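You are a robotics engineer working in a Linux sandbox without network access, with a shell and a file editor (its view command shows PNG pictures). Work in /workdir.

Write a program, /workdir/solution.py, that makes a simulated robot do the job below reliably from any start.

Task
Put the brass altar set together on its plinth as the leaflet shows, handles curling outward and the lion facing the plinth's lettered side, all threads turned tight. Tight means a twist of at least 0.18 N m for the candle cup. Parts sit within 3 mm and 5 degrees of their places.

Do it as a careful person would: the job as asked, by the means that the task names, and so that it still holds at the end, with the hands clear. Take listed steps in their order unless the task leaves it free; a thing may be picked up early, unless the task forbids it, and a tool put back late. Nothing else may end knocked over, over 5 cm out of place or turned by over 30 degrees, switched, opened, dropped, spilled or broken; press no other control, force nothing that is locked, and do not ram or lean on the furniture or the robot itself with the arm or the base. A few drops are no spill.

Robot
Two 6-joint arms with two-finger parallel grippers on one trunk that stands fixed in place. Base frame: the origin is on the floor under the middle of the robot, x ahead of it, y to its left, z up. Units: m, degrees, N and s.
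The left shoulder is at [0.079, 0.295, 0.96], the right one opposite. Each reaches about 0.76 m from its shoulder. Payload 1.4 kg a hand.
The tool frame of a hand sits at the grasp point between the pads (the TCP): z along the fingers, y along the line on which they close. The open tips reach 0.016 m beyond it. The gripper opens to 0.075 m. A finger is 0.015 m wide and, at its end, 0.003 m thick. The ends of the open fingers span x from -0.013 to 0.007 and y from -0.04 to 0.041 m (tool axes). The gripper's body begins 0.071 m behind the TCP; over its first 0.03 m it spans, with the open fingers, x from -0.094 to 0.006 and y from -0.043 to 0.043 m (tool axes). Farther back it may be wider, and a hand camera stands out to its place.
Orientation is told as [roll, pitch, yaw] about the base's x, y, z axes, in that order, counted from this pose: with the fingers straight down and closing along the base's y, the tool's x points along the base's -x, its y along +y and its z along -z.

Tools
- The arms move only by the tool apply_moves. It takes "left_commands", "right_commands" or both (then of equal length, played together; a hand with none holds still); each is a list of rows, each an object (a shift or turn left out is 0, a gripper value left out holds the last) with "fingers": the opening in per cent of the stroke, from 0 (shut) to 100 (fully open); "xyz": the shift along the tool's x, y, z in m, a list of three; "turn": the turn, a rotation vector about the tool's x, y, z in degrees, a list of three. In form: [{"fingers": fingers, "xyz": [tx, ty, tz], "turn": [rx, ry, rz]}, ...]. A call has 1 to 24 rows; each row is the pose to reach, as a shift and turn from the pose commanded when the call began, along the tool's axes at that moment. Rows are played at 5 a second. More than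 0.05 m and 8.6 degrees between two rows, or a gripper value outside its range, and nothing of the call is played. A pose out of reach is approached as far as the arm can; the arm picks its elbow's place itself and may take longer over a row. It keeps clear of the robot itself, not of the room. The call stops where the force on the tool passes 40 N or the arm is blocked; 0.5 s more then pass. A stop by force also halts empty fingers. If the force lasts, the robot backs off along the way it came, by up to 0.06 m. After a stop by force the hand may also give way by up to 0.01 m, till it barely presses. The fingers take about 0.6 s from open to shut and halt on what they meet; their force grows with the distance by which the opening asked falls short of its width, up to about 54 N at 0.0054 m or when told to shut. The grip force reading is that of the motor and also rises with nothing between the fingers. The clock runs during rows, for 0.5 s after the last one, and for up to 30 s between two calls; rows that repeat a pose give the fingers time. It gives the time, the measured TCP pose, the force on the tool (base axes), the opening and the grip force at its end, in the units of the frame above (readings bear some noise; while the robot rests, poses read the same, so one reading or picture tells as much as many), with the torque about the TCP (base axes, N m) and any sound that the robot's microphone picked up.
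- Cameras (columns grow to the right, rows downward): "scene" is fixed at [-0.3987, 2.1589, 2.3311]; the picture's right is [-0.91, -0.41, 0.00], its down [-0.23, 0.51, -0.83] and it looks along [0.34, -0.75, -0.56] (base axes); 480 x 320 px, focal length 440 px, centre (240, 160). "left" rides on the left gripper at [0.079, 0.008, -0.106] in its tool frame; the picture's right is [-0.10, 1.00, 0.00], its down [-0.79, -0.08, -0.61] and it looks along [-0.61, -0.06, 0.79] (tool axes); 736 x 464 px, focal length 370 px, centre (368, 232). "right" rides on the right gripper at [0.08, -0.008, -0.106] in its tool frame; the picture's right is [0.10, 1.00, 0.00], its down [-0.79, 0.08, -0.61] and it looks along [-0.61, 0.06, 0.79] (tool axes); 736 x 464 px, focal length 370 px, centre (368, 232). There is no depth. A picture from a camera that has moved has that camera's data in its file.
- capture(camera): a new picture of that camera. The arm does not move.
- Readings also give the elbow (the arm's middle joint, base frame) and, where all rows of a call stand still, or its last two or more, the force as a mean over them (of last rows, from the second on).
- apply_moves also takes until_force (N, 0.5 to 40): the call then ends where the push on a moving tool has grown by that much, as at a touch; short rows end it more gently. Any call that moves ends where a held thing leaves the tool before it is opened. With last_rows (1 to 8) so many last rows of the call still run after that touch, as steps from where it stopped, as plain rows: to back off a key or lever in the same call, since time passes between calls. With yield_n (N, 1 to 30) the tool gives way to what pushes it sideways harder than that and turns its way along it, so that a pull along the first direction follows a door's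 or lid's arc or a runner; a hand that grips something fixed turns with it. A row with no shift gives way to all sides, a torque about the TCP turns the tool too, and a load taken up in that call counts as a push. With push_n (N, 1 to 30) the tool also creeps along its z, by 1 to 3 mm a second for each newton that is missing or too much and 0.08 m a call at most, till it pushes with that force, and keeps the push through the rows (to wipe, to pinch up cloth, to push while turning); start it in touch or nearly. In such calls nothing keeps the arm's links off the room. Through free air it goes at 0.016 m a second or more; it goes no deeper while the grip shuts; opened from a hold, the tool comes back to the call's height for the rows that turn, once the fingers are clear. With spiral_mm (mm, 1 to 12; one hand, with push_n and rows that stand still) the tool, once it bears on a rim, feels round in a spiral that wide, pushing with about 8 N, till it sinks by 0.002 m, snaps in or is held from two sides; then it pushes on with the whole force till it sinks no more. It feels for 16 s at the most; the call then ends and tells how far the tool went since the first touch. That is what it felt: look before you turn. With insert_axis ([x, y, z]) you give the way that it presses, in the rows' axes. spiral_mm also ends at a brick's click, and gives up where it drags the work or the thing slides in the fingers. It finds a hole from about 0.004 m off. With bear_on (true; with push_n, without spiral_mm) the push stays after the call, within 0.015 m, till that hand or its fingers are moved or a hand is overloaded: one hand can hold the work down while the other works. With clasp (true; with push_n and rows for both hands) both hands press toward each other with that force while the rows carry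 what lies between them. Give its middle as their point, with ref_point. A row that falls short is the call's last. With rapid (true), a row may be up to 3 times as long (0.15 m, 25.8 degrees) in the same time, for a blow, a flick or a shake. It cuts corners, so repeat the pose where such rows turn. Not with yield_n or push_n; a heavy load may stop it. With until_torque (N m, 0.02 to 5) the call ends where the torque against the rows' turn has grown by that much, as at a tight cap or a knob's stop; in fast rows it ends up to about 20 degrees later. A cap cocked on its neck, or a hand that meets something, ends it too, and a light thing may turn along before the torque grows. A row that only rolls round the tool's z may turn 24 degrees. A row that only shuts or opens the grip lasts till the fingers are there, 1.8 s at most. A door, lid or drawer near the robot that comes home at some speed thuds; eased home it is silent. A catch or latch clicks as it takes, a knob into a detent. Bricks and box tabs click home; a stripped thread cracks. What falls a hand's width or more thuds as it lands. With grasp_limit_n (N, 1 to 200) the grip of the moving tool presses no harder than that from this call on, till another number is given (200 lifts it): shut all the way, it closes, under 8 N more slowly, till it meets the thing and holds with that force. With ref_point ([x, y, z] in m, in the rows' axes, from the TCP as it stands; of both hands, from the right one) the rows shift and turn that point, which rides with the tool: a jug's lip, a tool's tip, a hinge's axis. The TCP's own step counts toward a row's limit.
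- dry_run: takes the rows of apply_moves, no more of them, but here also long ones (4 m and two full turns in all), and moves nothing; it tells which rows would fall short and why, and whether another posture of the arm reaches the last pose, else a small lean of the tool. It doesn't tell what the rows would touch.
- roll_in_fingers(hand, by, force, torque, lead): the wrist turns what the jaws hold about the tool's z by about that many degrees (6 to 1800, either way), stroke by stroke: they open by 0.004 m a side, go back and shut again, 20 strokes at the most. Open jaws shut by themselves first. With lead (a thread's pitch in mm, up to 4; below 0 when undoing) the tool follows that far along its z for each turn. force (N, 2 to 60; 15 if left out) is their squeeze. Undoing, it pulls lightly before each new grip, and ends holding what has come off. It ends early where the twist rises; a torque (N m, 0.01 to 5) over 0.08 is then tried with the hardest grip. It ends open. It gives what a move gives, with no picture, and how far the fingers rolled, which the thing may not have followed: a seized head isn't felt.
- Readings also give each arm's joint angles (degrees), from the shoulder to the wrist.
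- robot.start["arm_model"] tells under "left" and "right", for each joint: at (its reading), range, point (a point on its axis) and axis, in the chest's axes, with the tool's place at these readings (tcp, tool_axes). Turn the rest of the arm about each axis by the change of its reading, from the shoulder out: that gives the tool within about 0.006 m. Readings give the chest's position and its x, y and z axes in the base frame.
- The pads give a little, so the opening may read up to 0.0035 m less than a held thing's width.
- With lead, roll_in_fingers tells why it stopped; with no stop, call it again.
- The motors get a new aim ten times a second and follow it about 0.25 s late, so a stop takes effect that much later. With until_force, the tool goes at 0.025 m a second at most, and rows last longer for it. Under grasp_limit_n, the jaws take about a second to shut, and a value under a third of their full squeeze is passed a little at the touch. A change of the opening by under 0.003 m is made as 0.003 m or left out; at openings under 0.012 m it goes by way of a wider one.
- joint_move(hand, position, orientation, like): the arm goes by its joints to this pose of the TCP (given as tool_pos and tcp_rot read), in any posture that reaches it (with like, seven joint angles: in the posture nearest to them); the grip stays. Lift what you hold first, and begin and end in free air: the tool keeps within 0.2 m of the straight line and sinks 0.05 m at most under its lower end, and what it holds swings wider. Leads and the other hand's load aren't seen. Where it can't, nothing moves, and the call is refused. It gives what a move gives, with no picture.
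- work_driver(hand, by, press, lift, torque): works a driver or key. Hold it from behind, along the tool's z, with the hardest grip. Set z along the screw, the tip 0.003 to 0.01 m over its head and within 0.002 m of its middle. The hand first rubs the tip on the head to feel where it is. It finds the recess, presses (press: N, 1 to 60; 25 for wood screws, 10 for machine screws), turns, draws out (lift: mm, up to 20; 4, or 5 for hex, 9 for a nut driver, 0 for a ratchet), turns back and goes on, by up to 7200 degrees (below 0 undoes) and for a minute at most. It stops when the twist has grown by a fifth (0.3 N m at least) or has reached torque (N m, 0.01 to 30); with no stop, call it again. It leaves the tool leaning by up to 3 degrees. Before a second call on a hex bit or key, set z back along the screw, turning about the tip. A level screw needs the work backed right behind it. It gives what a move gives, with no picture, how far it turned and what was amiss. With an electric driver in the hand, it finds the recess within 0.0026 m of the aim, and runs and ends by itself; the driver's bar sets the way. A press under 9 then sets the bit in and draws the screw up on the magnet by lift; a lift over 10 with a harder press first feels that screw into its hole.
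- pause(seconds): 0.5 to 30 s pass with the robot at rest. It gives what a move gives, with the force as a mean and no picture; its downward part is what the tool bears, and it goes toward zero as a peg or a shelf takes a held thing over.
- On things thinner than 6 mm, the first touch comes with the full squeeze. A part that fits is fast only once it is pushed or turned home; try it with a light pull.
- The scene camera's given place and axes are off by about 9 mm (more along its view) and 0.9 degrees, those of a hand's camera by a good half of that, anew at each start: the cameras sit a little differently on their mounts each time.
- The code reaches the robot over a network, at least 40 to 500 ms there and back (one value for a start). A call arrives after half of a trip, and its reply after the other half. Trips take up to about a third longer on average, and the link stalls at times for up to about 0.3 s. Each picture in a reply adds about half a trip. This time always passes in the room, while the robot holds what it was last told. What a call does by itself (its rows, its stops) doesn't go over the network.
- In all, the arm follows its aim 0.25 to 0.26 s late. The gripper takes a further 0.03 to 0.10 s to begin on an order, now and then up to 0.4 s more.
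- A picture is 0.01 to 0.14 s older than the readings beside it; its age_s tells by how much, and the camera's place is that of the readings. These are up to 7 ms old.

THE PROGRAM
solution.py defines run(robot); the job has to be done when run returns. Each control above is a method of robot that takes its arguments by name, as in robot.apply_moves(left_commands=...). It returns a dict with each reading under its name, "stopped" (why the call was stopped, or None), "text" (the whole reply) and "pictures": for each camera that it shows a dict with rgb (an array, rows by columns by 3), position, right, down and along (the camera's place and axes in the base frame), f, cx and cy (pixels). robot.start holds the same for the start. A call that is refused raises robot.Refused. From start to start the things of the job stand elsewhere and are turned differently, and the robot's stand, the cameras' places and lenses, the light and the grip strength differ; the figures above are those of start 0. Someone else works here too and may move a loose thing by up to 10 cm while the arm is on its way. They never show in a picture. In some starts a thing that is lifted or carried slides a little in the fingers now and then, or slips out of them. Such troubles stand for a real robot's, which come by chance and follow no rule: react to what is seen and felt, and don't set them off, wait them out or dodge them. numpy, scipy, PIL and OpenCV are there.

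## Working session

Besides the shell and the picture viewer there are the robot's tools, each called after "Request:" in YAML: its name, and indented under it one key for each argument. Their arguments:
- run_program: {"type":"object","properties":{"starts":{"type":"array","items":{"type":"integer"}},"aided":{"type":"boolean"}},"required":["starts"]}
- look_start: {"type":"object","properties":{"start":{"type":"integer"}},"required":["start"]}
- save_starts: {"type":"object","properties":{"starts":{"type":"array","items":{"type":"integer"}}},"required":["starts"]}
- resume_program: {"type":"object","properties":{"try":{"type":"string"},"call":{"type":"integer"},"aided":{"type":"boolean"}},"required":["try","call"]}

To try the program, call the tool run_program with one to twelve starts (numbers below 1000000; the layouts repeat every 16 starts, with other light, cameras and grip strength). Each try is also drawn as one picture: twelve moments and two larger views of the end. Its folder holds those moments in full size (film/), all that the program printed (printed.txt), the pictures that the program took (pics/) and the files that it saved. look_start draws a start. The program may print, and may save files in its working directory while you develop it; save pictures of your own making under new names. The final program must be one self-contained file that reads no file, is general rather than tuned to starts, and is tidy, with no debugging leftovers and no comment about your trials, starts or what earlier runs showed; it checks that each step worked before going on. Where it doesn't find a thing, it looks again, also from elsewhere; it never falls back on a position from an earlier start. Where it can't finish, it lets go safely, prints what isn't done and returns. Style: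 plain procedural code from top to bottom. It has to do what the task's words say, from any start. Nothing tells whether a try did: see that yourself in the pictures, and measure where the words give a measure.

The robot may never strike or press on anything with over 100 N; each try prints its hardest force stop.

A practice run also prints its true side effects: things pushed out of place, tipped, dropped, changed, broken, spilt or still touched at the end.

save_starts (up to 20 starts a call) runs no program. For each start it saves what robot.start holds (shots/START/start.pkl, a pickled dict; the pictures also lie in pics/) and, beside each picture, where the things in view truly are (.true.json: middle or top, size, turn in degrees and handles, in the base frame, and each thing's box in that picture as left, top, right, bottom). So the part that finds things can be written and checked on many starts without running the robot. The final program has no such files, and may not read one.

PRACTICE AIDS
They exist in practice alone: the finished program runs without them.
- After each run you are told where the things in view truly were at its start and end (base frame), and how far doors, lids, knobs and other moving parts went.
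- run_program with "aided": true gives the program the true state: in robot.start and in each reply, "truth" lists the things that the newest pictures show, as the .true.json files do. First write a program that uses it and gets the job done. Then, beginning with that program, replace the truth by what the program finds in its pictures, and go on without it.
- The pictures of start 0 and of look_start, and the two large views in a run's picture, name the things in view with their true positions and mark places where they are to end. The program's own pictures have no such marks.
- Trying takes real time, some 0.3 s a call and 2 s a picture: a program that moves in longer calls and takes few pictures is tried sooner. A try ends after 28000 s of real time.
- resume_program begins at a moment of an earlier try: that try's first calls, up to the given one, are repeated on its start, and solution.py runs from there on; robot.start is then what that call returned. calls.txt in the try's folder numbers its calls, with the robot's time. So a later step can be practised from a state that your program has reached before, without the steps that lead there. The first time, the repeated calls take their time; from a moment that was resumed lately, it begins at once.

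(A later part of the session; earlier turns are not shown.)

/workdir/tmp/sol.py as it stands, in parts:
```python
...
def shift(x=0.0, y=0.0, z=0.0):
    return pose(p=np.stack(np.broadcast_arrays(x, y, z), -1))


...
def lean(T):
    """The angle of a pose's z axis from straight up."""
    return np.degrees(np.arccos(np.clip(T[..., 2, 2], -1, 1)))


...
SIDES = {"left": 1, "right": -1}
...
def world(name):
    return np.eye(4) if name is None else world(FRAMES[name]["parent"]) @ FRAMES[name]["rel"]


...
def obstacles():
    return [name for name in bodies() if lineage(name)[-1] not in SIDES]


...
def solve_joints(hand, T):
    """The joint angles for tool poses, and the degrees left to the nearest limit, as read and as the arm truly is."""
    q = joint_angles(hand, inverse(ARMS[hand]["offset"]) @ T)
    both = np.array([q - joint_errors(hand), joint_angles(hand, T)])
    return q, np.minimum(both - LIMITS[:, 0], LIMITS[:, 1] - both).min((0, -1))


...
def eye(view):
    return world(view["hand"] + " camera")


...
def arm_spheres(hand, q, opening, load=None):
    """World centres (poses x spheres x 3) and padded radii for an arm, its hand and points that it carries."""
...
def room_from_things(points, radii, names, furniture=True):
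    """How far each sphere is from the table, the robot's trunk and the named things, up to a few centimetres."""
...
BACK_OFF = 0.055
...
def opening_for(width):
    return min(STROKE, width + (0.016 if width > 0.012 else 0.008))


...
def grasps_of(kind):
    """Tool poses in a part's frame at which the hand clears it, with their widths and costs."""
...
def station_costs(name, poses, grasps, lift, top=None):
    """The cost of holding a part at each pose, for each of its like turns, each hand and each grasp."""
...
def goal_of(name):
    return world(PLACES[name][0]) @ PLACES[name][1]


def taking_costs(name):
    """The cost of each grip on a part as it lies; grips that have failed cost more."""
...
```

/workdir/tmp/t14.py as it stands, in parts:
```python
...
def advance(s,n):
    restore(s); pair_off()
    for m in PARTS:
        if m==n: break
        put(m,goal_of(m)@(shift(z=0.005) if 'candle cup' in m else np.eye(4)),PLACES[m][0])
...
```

```bash
cd /workdir; cat > tmp/a.py <<'E'
from t14 import *
import sol
for s,n in ((15,'handle 2'),(1,'handle 2')):
    advance(s,n); T,W,C=grasps_of('handle'); G=goal_of(n); N=len(T)
    st=taking_costs(n).min(0); print(s,n,world(n)[:3,3],world(n)[2,:3],'take',np.isfinite(st[:N]).sum(),np.isfinite(st[N:]).sum())
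    go=station_costs(n,G[None],(T,W,C),0.03)[0].min(0)
    for j,h in enumerate(SIDES):
        q,m=solve_joints(h,G@T)
        for k in np.nonzero((m>3))[0]:
            o=[]
            for P in (np.eye(4),shift(z=-0.02),shift(z=-BACK_OFF)):
                qq,mm=solve_joints(h,G@T[k]@P)
                pts,r=arm_spheres(h,qq[None],opening_for(W[k])); 
                rooms={b:room_from_things(pts,r,[b],False).min() for b in obstacles() if b!=n}; rooms['table']=room_from_things(pts,r,[]).min()
                b=min(rooms,key=rooms.get); o.append('m%.0f %s %.1f'%(mm,b,rooms[b]*1e3))
            if rooms[b]>-0.01: print(' ',h[0],'%.1f w%.0f tilt%.0f'%(go[k+j*N],W[k]*1e3,180-lean(G@T[k])),(T[k][:3,3]*1e3).round(),T[k][:3,0].round(1),o)
E
cd tmp; python3 a.py | head -70
```

```text
15 handle 2 [0.61 0.21 0.75] [ 0.03  1.   -0.  ] take 0 0
  l inf w9 tilt80 [-0. 12. 25.] [ 0.1  0.2 -1. ] ['m5 block -1.6', 'm3 block 1.8', 'm0 table 17.9']
  l inf w10 tilt70 [-1. 11. 27.] [ 0.1  0.3 -0.9] ['m30 censer -1.0', 'm28 censer 5.6', 'm22 ash cup 21.8']
  l inf w9 tilt80 [-1. 13. 29.] [ 0.2  0.2 -1. ] ['m6 ash cup 1.7', 'm4 block 6.1', 'm2 table 17.6']
  l inf w9 tilt71 [-1. 12. 31.] [ 0.2  0.3 -0.9] ['m32 ash cup -0.9', 'm29 ash cup 5.8', 'm24 ash cup 21.9']
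  l 2.3 w8 tilt80 [-3. 12. 38.] [ 0.3  0.2 -0.9] ['m9 ash cup 0.3', 'm8 ash cup 6.4', 'm6 table 20.3']
  l inf w9 tilt70 [-3. 11. 40.] [ 0.2  0.3 -0.9] ['m33 ash cup -0.5', 'm30 ash cup 4.9', 'm24 ash cup 21.4']
  l 2.3 w9 tilt80 [-5. 12. 46.] [ 0.1  0.2 -1. ] ['m11 ash cup 0.1', 'm10 ash cup 4.9', 'm8 table 18.6']
  l 1.5 w10 tilt70 [-5. 11. 48.] [-0.   0.3 -0.9] ['m31 ash cup 0.5', 'm27 ash cup 4.8', 'm21 ash cup 22.5']
  l 1.8 w9 tilt80 [-6. 12. 54.] [-0.2  0.2 -1. ] ['m11 ash cup 0.6', 'm10 ash cup 5.0', 'm8 table 15.4']
  l 1.6 w9 tilt80 [-6. 13. 59.] [-0.3  0.2 -0.9] ['m11 ash cup 1.2', 'm9 ash cup 5.5', 'm8 table 13.0']
  l inf w14 tilt20 [-9.  0. 64.] [-0.9  0.  -0.3] ['m5 ash cup 6.1', 'm2 ash cup 8.5', 'm-10 ash cup 39.7']
  l inf w14 tilt10 [-7.  0. 64.] [-1.   0.  -0.2] ['m10 ash cup 7.0', 'm9 ash cup 10.4', 'm0 ash cup 43.0']
  l inf w14 tilt10 [-7.  0. 64.] [1.  0.  0.2] ['m8 ash cup 1.5', 'm2 ash cup 10.9', 'm-12 ash cup 43.2']
  l 0.6 w14 tilt0 [-6.  0. 64.] [-1.  0. -0.] ['m14 ash cup 7.6', 'm14 ash cup 12.3', 'm7 ash cup 45.2']
  l inf w14 tilt0 [-6.  0. 64.] [1. 0. 0.] ['m14 ash cup 3.1', 'm10 ash cup 12.8', 'm1 ash cup 45.3']
  l inf w14 tilt80 [ 2. -0. 57.] [-0.2 -0.   1. ] ['m9 ash cup 6.5', 'm-3 plinth 17.2', 'm-19 lid 11.5']
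  l inf w14 tilt70 [ 2. -0. 59.] [ 0.3 -0.  -0.9] ['m18 ash cup 6.1', 'm13 ash cup 24.1', 'm1 censer 47.8']
  l inf w14 tilt70 [ 2. -0. 59.] [-0.3 -0.   0.9] ['m19 ash cup 5.8', 'm16 ash cup 23.9', 'm3 censer 47.9']
  l 0.3 w14 tilt60 [ 1. -0. 60.] [ 0.5 -0.  -0.9] ['m27 ash cup 5.9', 'm23 ash cup 22.9', 'm11 censer 50.0']
  l 0.3 w14 tilt60 [ 1. -0. 60.] [-0.5 -0.   0.9] ['m29 ash cup 5.5', 'm24 ash cup 22.6', 'm13 censer 50.2']
  l 0.2 w14 tilt50 [ 0. -0. 61.] [ 0.6 -0.  -0.8] ['m30 ash cup 5.9', 'm25 ash cup 21.5', 'm16 censer 52.5']
  l 0.1 w14 tilt50 [ 0. -0. 61.] [-0.6 -0.   0.8] ['m32 ash cup 5.4', 'm26 ash cup 21.2', 'm17 censer 52.7']
  l 0.1 w14 tilt40 [-1. -0. 62.] [ 0.8 -0.  -0.6] ['m29 ash cup 5.9', 'm25 ash cup 20.0', 'm16 censer 55.2']
  l 0.1 w14 tilt40 [-1. -0. 62.] [-0.8 -0.   0.6] ['m28 ash cup 5.5', 'm27 ash cup 19.6', 'm18 censer 55.4']
  l 0.2 w14 tilt30 [-2. -0. 63.] [ 0.9 -0.  -0.5] ['m27 ash cup 5.3', 'm23 ash cup 18.3', 'm15 censer 57.9']
  l 0.1 w14 tilt30 [-2. -0. 63.] [-0.9 -0.   0.5] ['m25 ash cup 5.8', 'm26 ash cup 17.9', 'm18 censer 58.2']
  l 0.3 w14 tilt20 [-3. -0. 64.] [ 0.9 -0.  -0.3] ['m24 ash cup 5.1', 'm20 ash cup 16.6', 'm12 censer 60.7']
  l 0.1 w14 tilt20 [-3. -0. 64.] [-0.9 -0.   0.3] ['m21 ash cup 6.3', 'm22 ash cup 16.1', 'm16 censer 60.9']
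  l 0.8 w14 tilt10 [-5. -0. 64.] [ 1.  -0.  -0.2] ['m20 ash cup 3.2', 'm15 ash cup 14.7', 'm7 censer 59.8']
  l 0.2 w14 tilt10 [-5. -0. 64.] [-1.  -0.   0.2] ['m18 ash cup 7.0', 'm18 ash cup 14.2', 'm12 censer 59.7']
  l inf w14 tilt0 [-6. -0. 64.] [ 1. -0. -0.] ['m14 ash cup 3.1', 'm10 ash cup 12.8', 'm1 ash cup 45.3']
  l 0.6 w14 tilt0 [-6. -0. 64.] [-1.  0.  0.] ['m14 ash cup 7.6', 'm14 ash cup 12.3', 'm7 ash cup 45.2']
  l inf w14 tilt20 [-4.  0. 40.] [-0.9  0.  -0.3] ['m6 ash cup 3.2', 'm5 ash cup 3.3', 'm-2 ash cup 15.8']
  l inf w14 tilt20 [-4.  0. 40.] [0.9 0.  0.3] ['m6 handle 1 -20.6', 'm-0 ash cup -5.8', 'm-16 ash cup 16.2']
  l 0.8 w14 tilt10 [-2.  0. 40.] [-1.   0.  -0.2] ['m11 ash cup 7.0', 'm10 ash cup 7.2', 'm7 ash cup 19.7']
  l inf w14 tilt10 [-2.  0. 40.] [1.  0.  0.2] ['m14 ash cup -8.4', 'm9 ash cup -1.9', 'm-1 ash cup 20.0']
  l 0.3 w14 tilt0 [-1.  0. 40.] [-1.  0. -0.] ['m15 censer 9.9', 'm15 ash cup 12.0', 'm13 ash cup 23.8']
  l inf w14 tilt0 [-1.  0. 40.] [1. 0. 0.] ['m20 ash cup -7.5', 'm16 ash cup 2.3', 'm8 ash cup 24.3']
  l inf w14 tilt80 [ 7. -0. 33.] [-0.2 -0.   1. ] ['m8 plinth -10.2', 'm-3 plinth -6.7', 'm-19 lid 0.3']
  l inf w14 tilt70 [ 7. -0. 35.] [ 0.3 -0.  -0.9] ['m18 censer 10.3', 'm11 censer 15.0', 'm0 censer 45.0']
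  l 1.3 w14 tilt70 [ 7. -0. 35.] [-0.3 -0.   0.9] ['m19 censer 7.2', 'm17 plinth 14.9', 'm4 lid 25.7']
  l 0.2 w14 tilt60 [ 6. -0. 36.] [ 0.5 -0.  -0.9] ['m26 censer 10.8', 'm22 censer 17.1', 'm14 censer 43.5']
  l 0.2 w14 tilt60 [ 6. -0. 36.] [-0.5 -0.   0.9] ['m29 censer 9.5', 'm26 censer 17.8', 'm15 censer 43.4']
  l 0.1 w14 tilt50 [ 5. -0. 37.] [ 0.6 -0.  -0.8] ['m31 censer 10.9', 'm28 censer 19.2', 'm19 censer 42.5']
  l 0.1 w14 tilt50 [ 5. -0. 37.] [-0.6 -0.   0.8] ['m33 censer 10.7', 'm29 censer 19.8', 'm20 censer 42.5']
  l 0.1 w14 tilt40 [ 4. -0. 38.] [ 0.8 -0.  -0.6] ['m33 ash cup 8.7', 'm29 censer 21.1', 'm21 censer 42.1']
  l 0.1 w14 tilt40 [ 4. -0. 38.] [-0.8 -0.   0.6] ['m29 censer 9.8', 'm30 ash cup 22.0', 'm22 censer 42.1']
  l 0.2 w14 tilt30 [ 3. -0. 39.] [ 0.9 -0.  -0.5] ['m31 ash cup 4.8', 'm27 ash cup 16.7', 'm20 ash cup 40.9']
  l 0.1 w14 tilt30 [ 3. -0. 39.] [-0.9 -0.   0.5] ['m26 censer 10.7', 'm27 ash cup 19.6', 'm22 ash cup 40.3']
  l 2.0 w14 tilt20 [ 2. -0. 40.] [ 0.9 -0.  -0.3] ['m29 ash cup -0.3', 'm25 ash cup 11.3', 'm18 ash cup 35.2']
  l 0.1 w14 tilt20 [ 2. -0. 40.] [-0.9 -0.   0.3] ['m22 censer 10.1', 'm23 ash cup 17.2', 'm21 ash cup 34.6']
  l inf w14 tilt10 [ 0. -0. 40.] [ 1.  -0.  -0.2] ['m25 ash cup -4.6', 'm21 ash cup 6.5', 'm13 ash cup 29.5']
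  l 0.1 w14 tilt10 [ 0. -0. 40.] [-1.  -0.   0.2] ['m18 censer 9.8', 'm19 ash cup 14.8', 'm18 ash cup 29.0']
  l inf w14 tilt0 [-1. -0. 40.] [ 1. -0. -0.] ['m20 ash cup -7.5', 'm16 ash cup 2.3', 'm8 ash cup 24.3']
  l 0.3 w14 tilt0 [-1. -0. 40.] [-1.  0.  0.] ['m15 censer 9.9', 'm15 ash cup 12.0', 'm13 ash cup 23.8']
  l inf w15 tilt20 [ 5.  0. 86.] [-0.9  0.  -0.3] ['m4 ash cup 25.7', 'm-2 ash cup 33.9', 'm-16 table 77.2']
  l inf w15 tilt10 [ 6.  0. 87.] [-1.   0.  -0.2] ['m10 ash cup 24.9', 'm5 ash cup 36.3', 'm-5 table 88.3']
  l inf w15 tilt10 [ 6.  0. 87.] [1.  0.  0.2] ['m4 ash cup 23.0', 'm-1 ash cup 37.0', 'm-19 table 66.0']
  l inf w15 tilt0 [ 8.  0. 87.] [-1.  0. -0.] ['m15 ash cup 24.4', 'm11 ash cup 38.5', 'm2 table 94.0']
  l inf w15 tilt0 [ 8.  0. 87.] [1. 0. 0.] ['m10 ash cup 24.4', 'm5 ash cup 39.1', 'm-5 table 82.4']
  l inf w15 tilt70 [16. -0. 81.] [ 0.3 -0.  -0.9] ['m14 ash cup 25.5', 'm6 censer 44.8', 'm-9 table 75.3']
  l inf w15 tilt70 [16. -0. 81.] [-0.3 -0.   0.9] ['m16 ash cup 25.6', 'm8 censer 45.4', 'm-5 table 56.2']
  l inf w15 tilt60 [16. -0. 82.] [ 0.5 -0.  -0.9] ['m21 ash cup 26.4', 'm15 censer 46.6', 'm3 table 87.2']
  l 1.2 w15 tilt60 [16. -0. 82.] [-0.5 -0.   0.9] ['m22 ash cup 26.4', 'm16 censer 47.1', 'm5 table 72.1']
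  l 0.8 w15 tilt50 [15. -0. 84.] [ 0.6 -0.  -0.8] ['m23 ash cup 26.3', 'm18 censer 48.4', 'm8 table 93.6']
  l 0.6 w15 tilt50 [15. -0. 84.] [-0.6 -0.   0.8] ['m25 ash cup 26.4', 'm19 censer 48.8', 'm10 table 82.9']
  l 0.6 w15 tilt40 [14. -0. 85.] [ 0.8 -0.  -0.6] ['m23 ash cup 25.6', 'm18 censer 50.0', 'm9 table 96.8']
  l 0.5 w15 tilt40 [14. -0. 85.] [-0.8 -0.   0.6] ['m25 ash cup 25.4', 'm20 censer 50.3', 'm12 table 90.1']
  l 0.7 w15 tilt30 [12. -0. 86.] [ 0.9 -0.  -0.5] ['m21 ash cup 25.1', 'm17 censer 51.4', 'm9 table 97.3']Exception ignored on flushing sys.stdout:
BrokenPipeError: [Errno 32] Broken pipe
```

```bash
cd /workdir; ls; wc -l dev/*.py
```

```text
data
dev
old
pics
runs
shots
solution.py
start0
tmp
     7 dev/build.py
    56 dev/devtools.py
     3 dev/p0_dev.py
   232 dev/p1_geometry.py
   151 dev/p2_shapes.py
   194 dev/p3_frames.py
   236 dev/p4_vision.py
   189 dev/p5_motion.py
   320 dev/p6_scene.py
   312 dev/p7_plan.py
   327 dev/p8_skills.py
   170 dev/p9_run.py
  2197 total
```

```bash
cd /workdir; cat dev/p7_plan.py
```

```text
# ---------------------------------------------------------------- grasps and plans

BACK_OFF = 0.055
REGRASP_COST, HANDOVER_COST = 1.0, 1.6
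CUP_WIDTH = 0.0295


def about_axis(step=15, span=360):
    return turn("z", np.arange(0, span, step))


# For each kind of part, in mm: the point between the pads, frames whose y the fingers may close along, the width
# there (None for a bent stem), the places (x, z) on the pads that may take it, and a cost for grips that hold less well.
SIDEWAYS = turn("z", np.array([90, 270]))
GRIPS = {
    "censer": [((0, 0, 88), about_axis(), 57, [(0, 7)], 0)],
    "ash cup": [((0, 0, 40), np.eye(4), 58, [(0, 12), (3.5, 14)], 0), ((0, 0, 18), np.eye(4), 45, [(0, 7)], 0.1)],
    "handle": [((0.1, 0, 23), SIDEWAYS, None, [(0, 12), (4, 14)], 0.05), ((-2, 0, 36), SIDEWAYS, None, [(0, 12)], 0.1),
               ((-5, 0, 44), SIDEWAYS, None, [(0, 12)], 0.1), ((-6.3, 0, 52), SIDEWAYS, None, [(0, 12), (4, 14)], 0.05),
               ((-6, 0, 56), about_axis(180), 14, [(0, 8)], 0), ((-1, 0, 32), about_axis(180), 14, [(0, 8)], 0.05),
               ((8, 0, 78), about_axis(180), 15, [(0, 9)], 0.2)],
    "lid": [((0, -2, 53), SIDEWAYS, 20, [(0, 5)], 0), ((0, 0, 9.5), about_axis(), 58, [(2.5, 11.5)], 0.1)],
    "candlestick": [((0, 0, 83), about_axis(span=90), 15.6, [(0, 7)], 0), ((0, 0, 102), about_axis(span=90), 24, [(0, 7)], 0.45),
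                    ((0, 0, 57), about_axis(span=90), 25, [(0, 7)], 0.25)],
    "drip pan": [((0, 0, 10), np.eye(4), 23.8, [(0, 11), (3, 13)], 0), ((0, 0, 6.5), np.eye(4), 72, [(0, 9)], 1.0)],
    "candle cup": [((0, 0, 25), np.eye(4), 29.5, [(0, 7), (2, 11)], 0), ((0, 0, 18.5), turn("x", 90), 37, [(0, 8)], 0.6)],
}


def opening_for(width):
    return min(STROKE, width + (0.016 if width > 0.012 else 0.008))


def snug(kind, centre, tools):
    """Tool poses on a bent stem, turned and shifted as the closing fingers align it, and their widths in mm."""
    T = centre @ turn("y", np.arange(-22, 23, 2))[:, None] @ tools
    x, y, z = np.moveaxis(apply(inverse(T), MODELS[kind]["p"]) / MM, -1, 0)
    back, front, inner = (np.interp(z, *np.array(FINGER)[:, [0, k]].T) for k in (1, 2, 3))
    plus, minus = (np.where((x > back) & (x < front) & (z < 16), k * y - inner, 0).max(-1) for k in (1, -1))
    best = (plus + minus).argmin(0), np.arange(len(tools))
    T, widths = T[best] @ shift(y=(plus - minus)[best] / 2 * MM), np.round((plus + minus)[best])
    return T[widths < 10.5], widths[widths < 10.5]


def grasps_of(kind):
    """Tool poses in a part's frame at which the hand clears it, with their widths and costs."""
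    model, grasps = MODELS[kind], []
    if "grasps" in model:
        return model["grasps"]
    pitches = turn("y", np.arange(0, 181, 5 if kind in ("ash cup", "drip pan", "candle cup") else 10))
    for point, frames, nominal, spots, cost in GRIPS[kind]:
        for x, z in spots:
            centre, T = shift(*np.array(point) * MM), combine(frames, pitches, about_axis(180), shift(-x * MM, 0, -z * MM))
            T, widths = (centre @ T, np.full(len(T), nominal)) if nominal else snug(kind, centre, T)
            for width in np.unique(widths):
                some, wide = T[widths == width], opening_for(width * MM)
                for opening, back, least in ((width * MM, 0, -1.6), (wide, 0, 0.8), (wide, 0.012, 0.8), (wide, 0.03, 0.8)):
                    points, radii, extra = hand_spheres(opening)
                    room = model_distance(model, apply(some @ shift(z=-back), points).reshape(-1, 3))
                    some = some[(room.reshape(-1, len(radii)) - radii - 0.5 * extra * (least > 0)).min(1) > least * MM]
                extra = 0.04 * max(0, z - 10) + (0 if nominal else 0.08 * max(0, width - 7))
                grasps += [(grasp, width * MM, cost + extra) for grasp in some]
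    model["grasps"] = [np.array(column) for column in zip(*grasps)]
    return model["grasps"]


def stance_costs(hand, tools, widths, name, lift):
    """What it costs a hand to come to each of the tool poses from behind, and to leave it upward."""
    costs = np.full(len(tools), np.inf)
    index = np.nonzero(solve_joints(hand, tools)[1] > 3)[0]
    T = tools[index]
    q, margin = solve_joints(hand, np.stack([T, T @ shift(z=-0.02), T @ shift(z=-BACK_OFF), shift(z=lift) @ T], 1))
    for width in np.unique(widths[index]):
        chosen = np.nonzero((widths[index] == width) & (margin.min(1) > 3))[0]
        for k in np.array_split(chosen, len(chosen) // 300 + 1) if len(chosen) else []:
            room = clearance(hand, q[k].reshape(-1, 6), opening_for(width), None, [name], False).reshape(-1, 4).min(1)
            cost = 1.5 * np.exp((3 - margin[k].min(1)) / 5) + 1.5 * np.exp(-np.maximum(room, -0.002) / 0.0015)
            costs[index[k]] = np.where(room > -0.0005, cost, np.inf)
    return costs


def station_costs(name, poses, grasps, lift, top=None):
    """The cost of holding a part at each pose, for each of its like turns, each hand and each grasp."""
    tools, widths, costs = grasps
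    like = symmetries(PARTS[name])
    result = np.full((len(poses), len(like), 2, len(tools)), np.inf)
    T = like[:, None] @ tools
    usable = np.nonzero(apply(poses[0] @ T, [(0.085, 0, -0.118), (-0.044, 0, -0.15)])[..., 2].min(-1) > table_height() + 0.018)
    T = (poses[:, None] @ T[usable]).reshape(-1, 4, 4)
    for side, hand in enumerate(SIDES):
        cost = stance_costs(hand, T, np.tile(widths[usable[1]], len(poses)), name, lift)
        result[:, usable[0], side, usable[1]] = cost.reshape(len(poses), -1) + costs[usable[1]]
    return result.reshape(len(poses), len(like), -1)


def free_spots(name, count=9):
    """Roomy places on the table, within easy reach, to put a part down on."""
    model = MODELS[PARTS[name]]
    radius = np.linalg.norm((model["hull"] - model["centre"])[:, :None if lean(world(name)) > 30 else 2], axis=1).max()
    spots = np.c_[CELLS[::4, ::4].reshape(-1, 2), np.full(CELLS[::4, ::4, 0].size, table_height())]
    spots = spots[(inside_table(spots) > radius + 0.025) & (np.abs(spots[:, 1]) < 0.52)]
    skins = np.vstack([apply(world(body), FRAMES[body]["model"]["skin"][::2]) for body in obstacles() if body != name])
    room = cKDTree(skins[:, :2]).query(spots[:, :2])[0] - radius
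    reach = np.array([np.linalg.norm(spots[:, :2] - shoulder(hand)[:2, 3], axis=1) for hand in SIDES])
    worth = np.minimum(room, 0.05) - 0.35 * np.abs(reach.min(0) - 0.4) - 0.08 * reach.max(0)
    chosen = []
    for k in np.argsort(-worth):
        if len(chosen) < count and room[k] > 0.012 and all(np.linalg.norm(spots[k] - spot) > 0.08 for spot in chosen):
            chosen.append(spots[k])
    return chosen


def nearest_rest(name):
    like, up = symmetries(PARTS[name])[:, :3, :3], world(name)[2, :3]
    return max(MODELS[PARTS[name]]["rests"], key=lambda rest: (like @ rest[2, :3] @ up).max())


def with_regrasps(ends, table):
    """Least costs between each grip and the ends by way of putting the part down and taking it anew, and where."""
    costs = ends
    for _ in range(3):
        through = table + REGRASP_COST + (table + costs).min(1, keepdims=True)
        costs = np.minimum(ends, through.min(0))
    return through.min(0), through.argmin(0)


def meeting(name, grips):
    """A pose in the air at which the left and the right hand can both hold a part by these (grasp, width)."""
    a, b = grips[0][0][:3, 2], grips[1][0][:3, 2]
    y = unit(b - a)
    x = unit(np.cross(y, grips[0][0][:3, :2] @ [1, 0.37]))
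    middle = pose(np.array([x, y, np.cross(x, y)]).T, (grips[0][0] + grips[1][0])[:3, 3] / 2)
    places = shift(*np.meshgrid([0.34, 0.42, 0.5], [-0.15, 0, 0.12], table_height() + np.array([0.14, 0.21, 0.28])))
    places, slants = places.reshape(-1, 4, 4), np.arange(-50, 51, 25)
    poses = combine(places[inside_table(places[:, :3, 3]) > 0.03], turn("z", slants), turn("x", slants),
                    turn("y", np.arange(0, 360, 20)), inverse(middle))
    costs = 2 * (apply(poses, middle[None, :3, 3])[:, 0, 2] - table_height())
    for hand, (grasp, _) in zip(SIDES, grips):
        margin = solve_joints(hand, poses @ grasp)[1]
        poses, costs = poses[margin > 6], (costs + 0.3 * ramp(margin, 30, 6))[margin > 6]
    poses, costs = poses[np.argsort(costs)[:150]], np.sort(costs)[:150]
    for hand, (grasp, width) in zip(SIDES, grips):
        k = np.isfinite(costs)
        costs[k] += stance_costs(hand, poses[k] @ grasp, np.full(k.sum(), width), name, 0.01)
    for k in np.argsort(costs)[:6]:
        arms = [arm_spheres(hand, solve_joints(hand, poses[k] @ grasp)[0][None], opening_for(width))
                for hand, (grasp, width) in zip(SIDES, grips)]
        room = room_from_things(apply(poses[k], coarse_skin(PARTS[name])), 0.0, [b for b in obstacles() if b != name]).min()
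        if costs[k] < 2 and room > 0.025 and room_between(*arms[0], arms[1][0][0], arms[1][1]).min() > 0:
            return poses[k]
    return None


def best_handover(name, grasps, before, after, bound):
    """The cheapest way to pass a part between the hands: giver's grip, taker's grip and grasp, and the part's pose."""
    tools, widths, _ = grasps
    count, like = len(tools), symmetries(PARTS[name])[::1 + FOLDS[PARTS[name]] // 12]
    total = before[:, None] + after + HANDOVER_COST
    total[:count, :count] = total[count:, count:] = np.inf
    givers, takers = np.nonzero(total < bound)
    tried = 0
    for k in np.argsort(total[givers, takers])[:6000]:
        giver, taker = givers[k] % count, takers[k] % count
        turned = like @ tools[taker]
        turned = turned[turned[:, :3, 2] @ tools[giver][:3, 2] < 0.3]
        if not len(turned):
            continue
        (mine, r, e), (theirs, s, f) = (hand_spheres(opening_for(widths[n])) for n in (giver, taker))
        apart = np.linalg.norm(apply(turned, theirs)[:, :, None] - apply(tools[giver], mine), axis=3)
        room = (apart - (r + e) - (s + f)[:, None]).min((1, 2))
        if room.max() > 0.004:
            grips = [(tools[giver], widths[giver]), (turned[room.argmax()], widths[taker])]
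            T, tried = meeting(name, grips if givers[k] < count else grips[::-1]), tried + 1
            if T is not None:
                return givers[k], takers[k], grips[1][0], T
            if tried > 60:
                break
    return None


def goal_of(name):
    return world(PLACES[name][0]) @ PLACES[name][1]


def taking_costs(name):
    """The cost of each grip on a part as it lies; grips that have failed cost more."""
    costs = station_costs(name, world(name)[None], grasps_of(PARTS[name]), 0.025)[0]
    tools = grasps_of(PARTS[name])[0]
    for failed, hand, grasp in STATE["failures"]:
        near = (np.abs(tools - grasp)[:, :3, 3].max(1) < 0.012) & (np.abs(tools - grasp)[:, :3, :3].max((1, 2)) < 0.4)
        costs = costs + 0.4 * (failed == name) * np.concatenate([near & (side == hand) for side in SIDES])
    return costs


def plan(name, start=None):
    """The first move of the cheapest way to bring a part to its place: who takes it how, and where to.

    With start, the costs of taking it, the first move only sets it down at a better spot."""
    kind, holder, like, aside = PARTS[name], FRAMES[name]["parent"], symmetries(PARTS[name]), start is not None
    grasps = grasps_of(kind)
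    if holder in SIDES:
        extra = (inverse(FRAMES[name]["rel"]), ARMS[holder]["width"], 0.0)
        grasps = [np.concatenate([column, [value]]) for column, value in zip(grasps, extra)]
        start = np.full((1, 2 * len(grasps[0])), np.inf)
        start[0, len(grasps[0]) * (1 + (holder == "right")) - 1] = 0
    elif not aside:
        start = taking_costs(name)
    count = len(grasps[0])
    goal = station_costs(name, goal_of(name)[None], grasps, PLACES[name][2] + 0.015)[0]
    goal = goal + np.tile(0.3 * np.abs(lean(grasps[0]) - 145) / 45, 2)
    ends, handover, through = goal.min(0), None, np.full(2 * count, np.inf)
    if aside or (start.min(0) + ends).min() > REGRASP_COST + 0.4:
        rests = [rest for rest in MODELS[kind]["rests"] if lean(rest) < 1 and kind != "handle" or rest is nearest_rest(name)]
        poses = [combine(shift(*np.transpose(free_spots(name))), headings(kind, rest, 20)) for rest in rests]
        stations = np.concatenate([station_costs(name, some, grasps, 0.025) for some in poses])
        poses, table = np.concatenate(poses), stations.min(1)
        through, spot = with_regrasps(ends, table)
        before, after = np.minimum(start.min(0), with_regrasps(start.min(0), table)[0]), np.minimum(ends, through)
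        handover = best_handover(name, grasps, before, after, (start.min(0) + (through if aside else after)).min())
        if handover:
            ends = np.where(np.arange(2 * count) == handover[0], HANDOVER_COST + after[handover[1]], np.inf)
            through, spot = with_regrasps(ends, table)
    ends = ends + (np.inf if aside else 0)
    total = start.min(0) + np.minimum(ends, through)
    n = total.argmin()
    turned = like[start[:, n].argmin()]
    move = dict(cost=total[n], grip=grip_of(grasps, n, turned))
    if through[n] < ends[n]:
        return dict(move, to="table", pose=poses[spot[n]] @ like[stations[spot[n], :, n].argmin()] @ inverse(turned))
    if handover:
        taker = dict(grip_of(grasps, handover[1], turned), grasp=turned @ handover[2])
        return dict(move, to="other hand", pose=handover[3] @ inverse(turned), taker=taker)
    return dict(move, to="place", pose=goal_of(name) @ like[goal[:, n].argmin()] @ inverse(turned))


def grip_of(grasps, n, turned):
    side, k = divmod(n, len(grasps[0]))
    return dict(hand=list(SIDES)[side], grasp=turned @ grasps[0][k], width=grasps[1][k], listed=grasps[0][k])


def plan_ahead(name, earlier):
    """A move that fetches a part which the earlier parts, once in place, would put out of reach; or None."""
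    if apply(inverse(world("plinth")), world(name)[:3, 3])[1] < -0.06:
        return None
    now, poses = taking_costs(name), {}
    for part in PLACES:
        parent, rel, _ = PLACES[part]
        poses[part] = world(part) if seated(part) else poses.get(parent, world("plinth")) @ rel
    for part in earlier:
        add_frame("planned " + part, None, poses[part], PARTS[part])
    move = plan(name, now) if taking_costs(name).min() > now.min() + 0.7 else None
    for part in earlier:
        del FRAMES["planned " + part]
    return move if move and np.isfinite(move["cost"]) else None


def seated(name):
    return name in FRAMES and FRAMES[name]["parent"] == PLACES[name][0]


def pair_off():
    """Of two like loose parts, the one farther along the plinth's x goes to the place on that side."""
    for first in [name for name in PARTS if name.endswith("1")]:
        second = first[:-1] + "2"
        if all(name in FRAMES and FRAMES[name]["parent"] == "table" for name in (first, second)):
            if (inverse(world("plinth")) @ (world(first) - world(second)))[0, 3] < 0:
                FRAMES[first], FRAMES[second] = FRAMES[second], FRAMES[first]


def best_stroke(name):
    """A hand and its poses, from a cup's foot, along the longest clockwise stroke that it can make on that cup."""
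    best, foot = (-np.inf, None, None), shift(*goal_of(name)[:3, 3])
    for hand in SIDES:
        azimuths = heading((foot - shoulder(hand))[:3, 3]) + np.arange(128, -129, -4)
        for tilt in range(0, 81, 10):
            tools = shift(z=0.0275) @ leaning(azimuths, tilt) @ shift(z=-0.007)
            q, margin = solve_joints(hand, foot @ tools)
            free = (margin > 7) & (clearance(hand, q, opening_for(CUP_WIDTH), None, [name], False) > 0.002)
            for first, last in np.nonzero(np.diff(np.r_[0, free, 0]))[0].reshape(-1, 2):
                worth = min(4 * (last - first), 190) - 0.5 * tilt
                best = max(best, (worth, hand, tools[first:last]), key=lambda stroke: stroke[0])
    return best[1:]


def watching_pose(hand, target, tools):
    """Where a hand's camera sees a target point well, across the other hand's view and clear of its tool poses."""
    worker, lens = other(hand), FRAMES[hand + " camera"]["rel"][:3, 3]
    there, sizes = arm_spheres(worker, solve_joints(worker, tools)[0], STROKE, carried(worker))
    there, sizes = there.reshape(-1, 3), np.tile(sizes, len(tools))
    turns = leaning(*np.meshgrid(np.arange(0, 360, 15), np.arange(0, 91, 15), np.arange(-90, 91, 30)))
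    poses = combine(shift(*target), turns, pose(p=-lens - np.outer([0.21, 0.25, 0.3, 0.36], [-0.36, 0, 0.93])))
    q, margin = solve_joints(hand, poses)
    poses, q = poses[margin > 10], q[margin > 10]
    rays = apply(poses, lens[None])[:, 0] - target
    costs = 1.2 * (unit(rays) @ unit(apply(tools[0], FRAMES[worker + " camera"]["rel"][:3, 3]) - target)) ** 2
    costs += 4 * np.linalg.norm(rays, axis=1) + 1.5 * np.maximum(0.45 - unit(rays)[:, 2], 0)
    sight = target + unit(rays)[:, None] * np.arange(0.04, 0.2, 0.01)[:, None]
    room = np.minimum(room_from_things(sight, 0.0, [name for name in obstacles() if name not in PLINTH], False),
                      room_between(sight, 0.0, there[:len(there) // len(tools)], sizes))
    costs, tried = costs + 1.2 * ramp(room.min(1), 0.02, -0.005), 0
    for k in np.argsort(costs)[:400]:
        points, radii = arm_spheres(hand, q[k][None], ARMS[hand]["opening"])
        if room_between(points, radii, there, sizes).min() > 0.02 \
                and clearance(hand, q[k][None], ARMS[hand]["opening"], mind_other=False)[0] > 0.02:
            trace("  watch", costs[k], np.linalg.norm(rays[k]), unit(rays[k]), room[k].min())  # DEV
            tried += 1
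            if find_path(hand, poses[k]) is not None:
                return poses[k]
            if tried > 5:
                break
    return None
```

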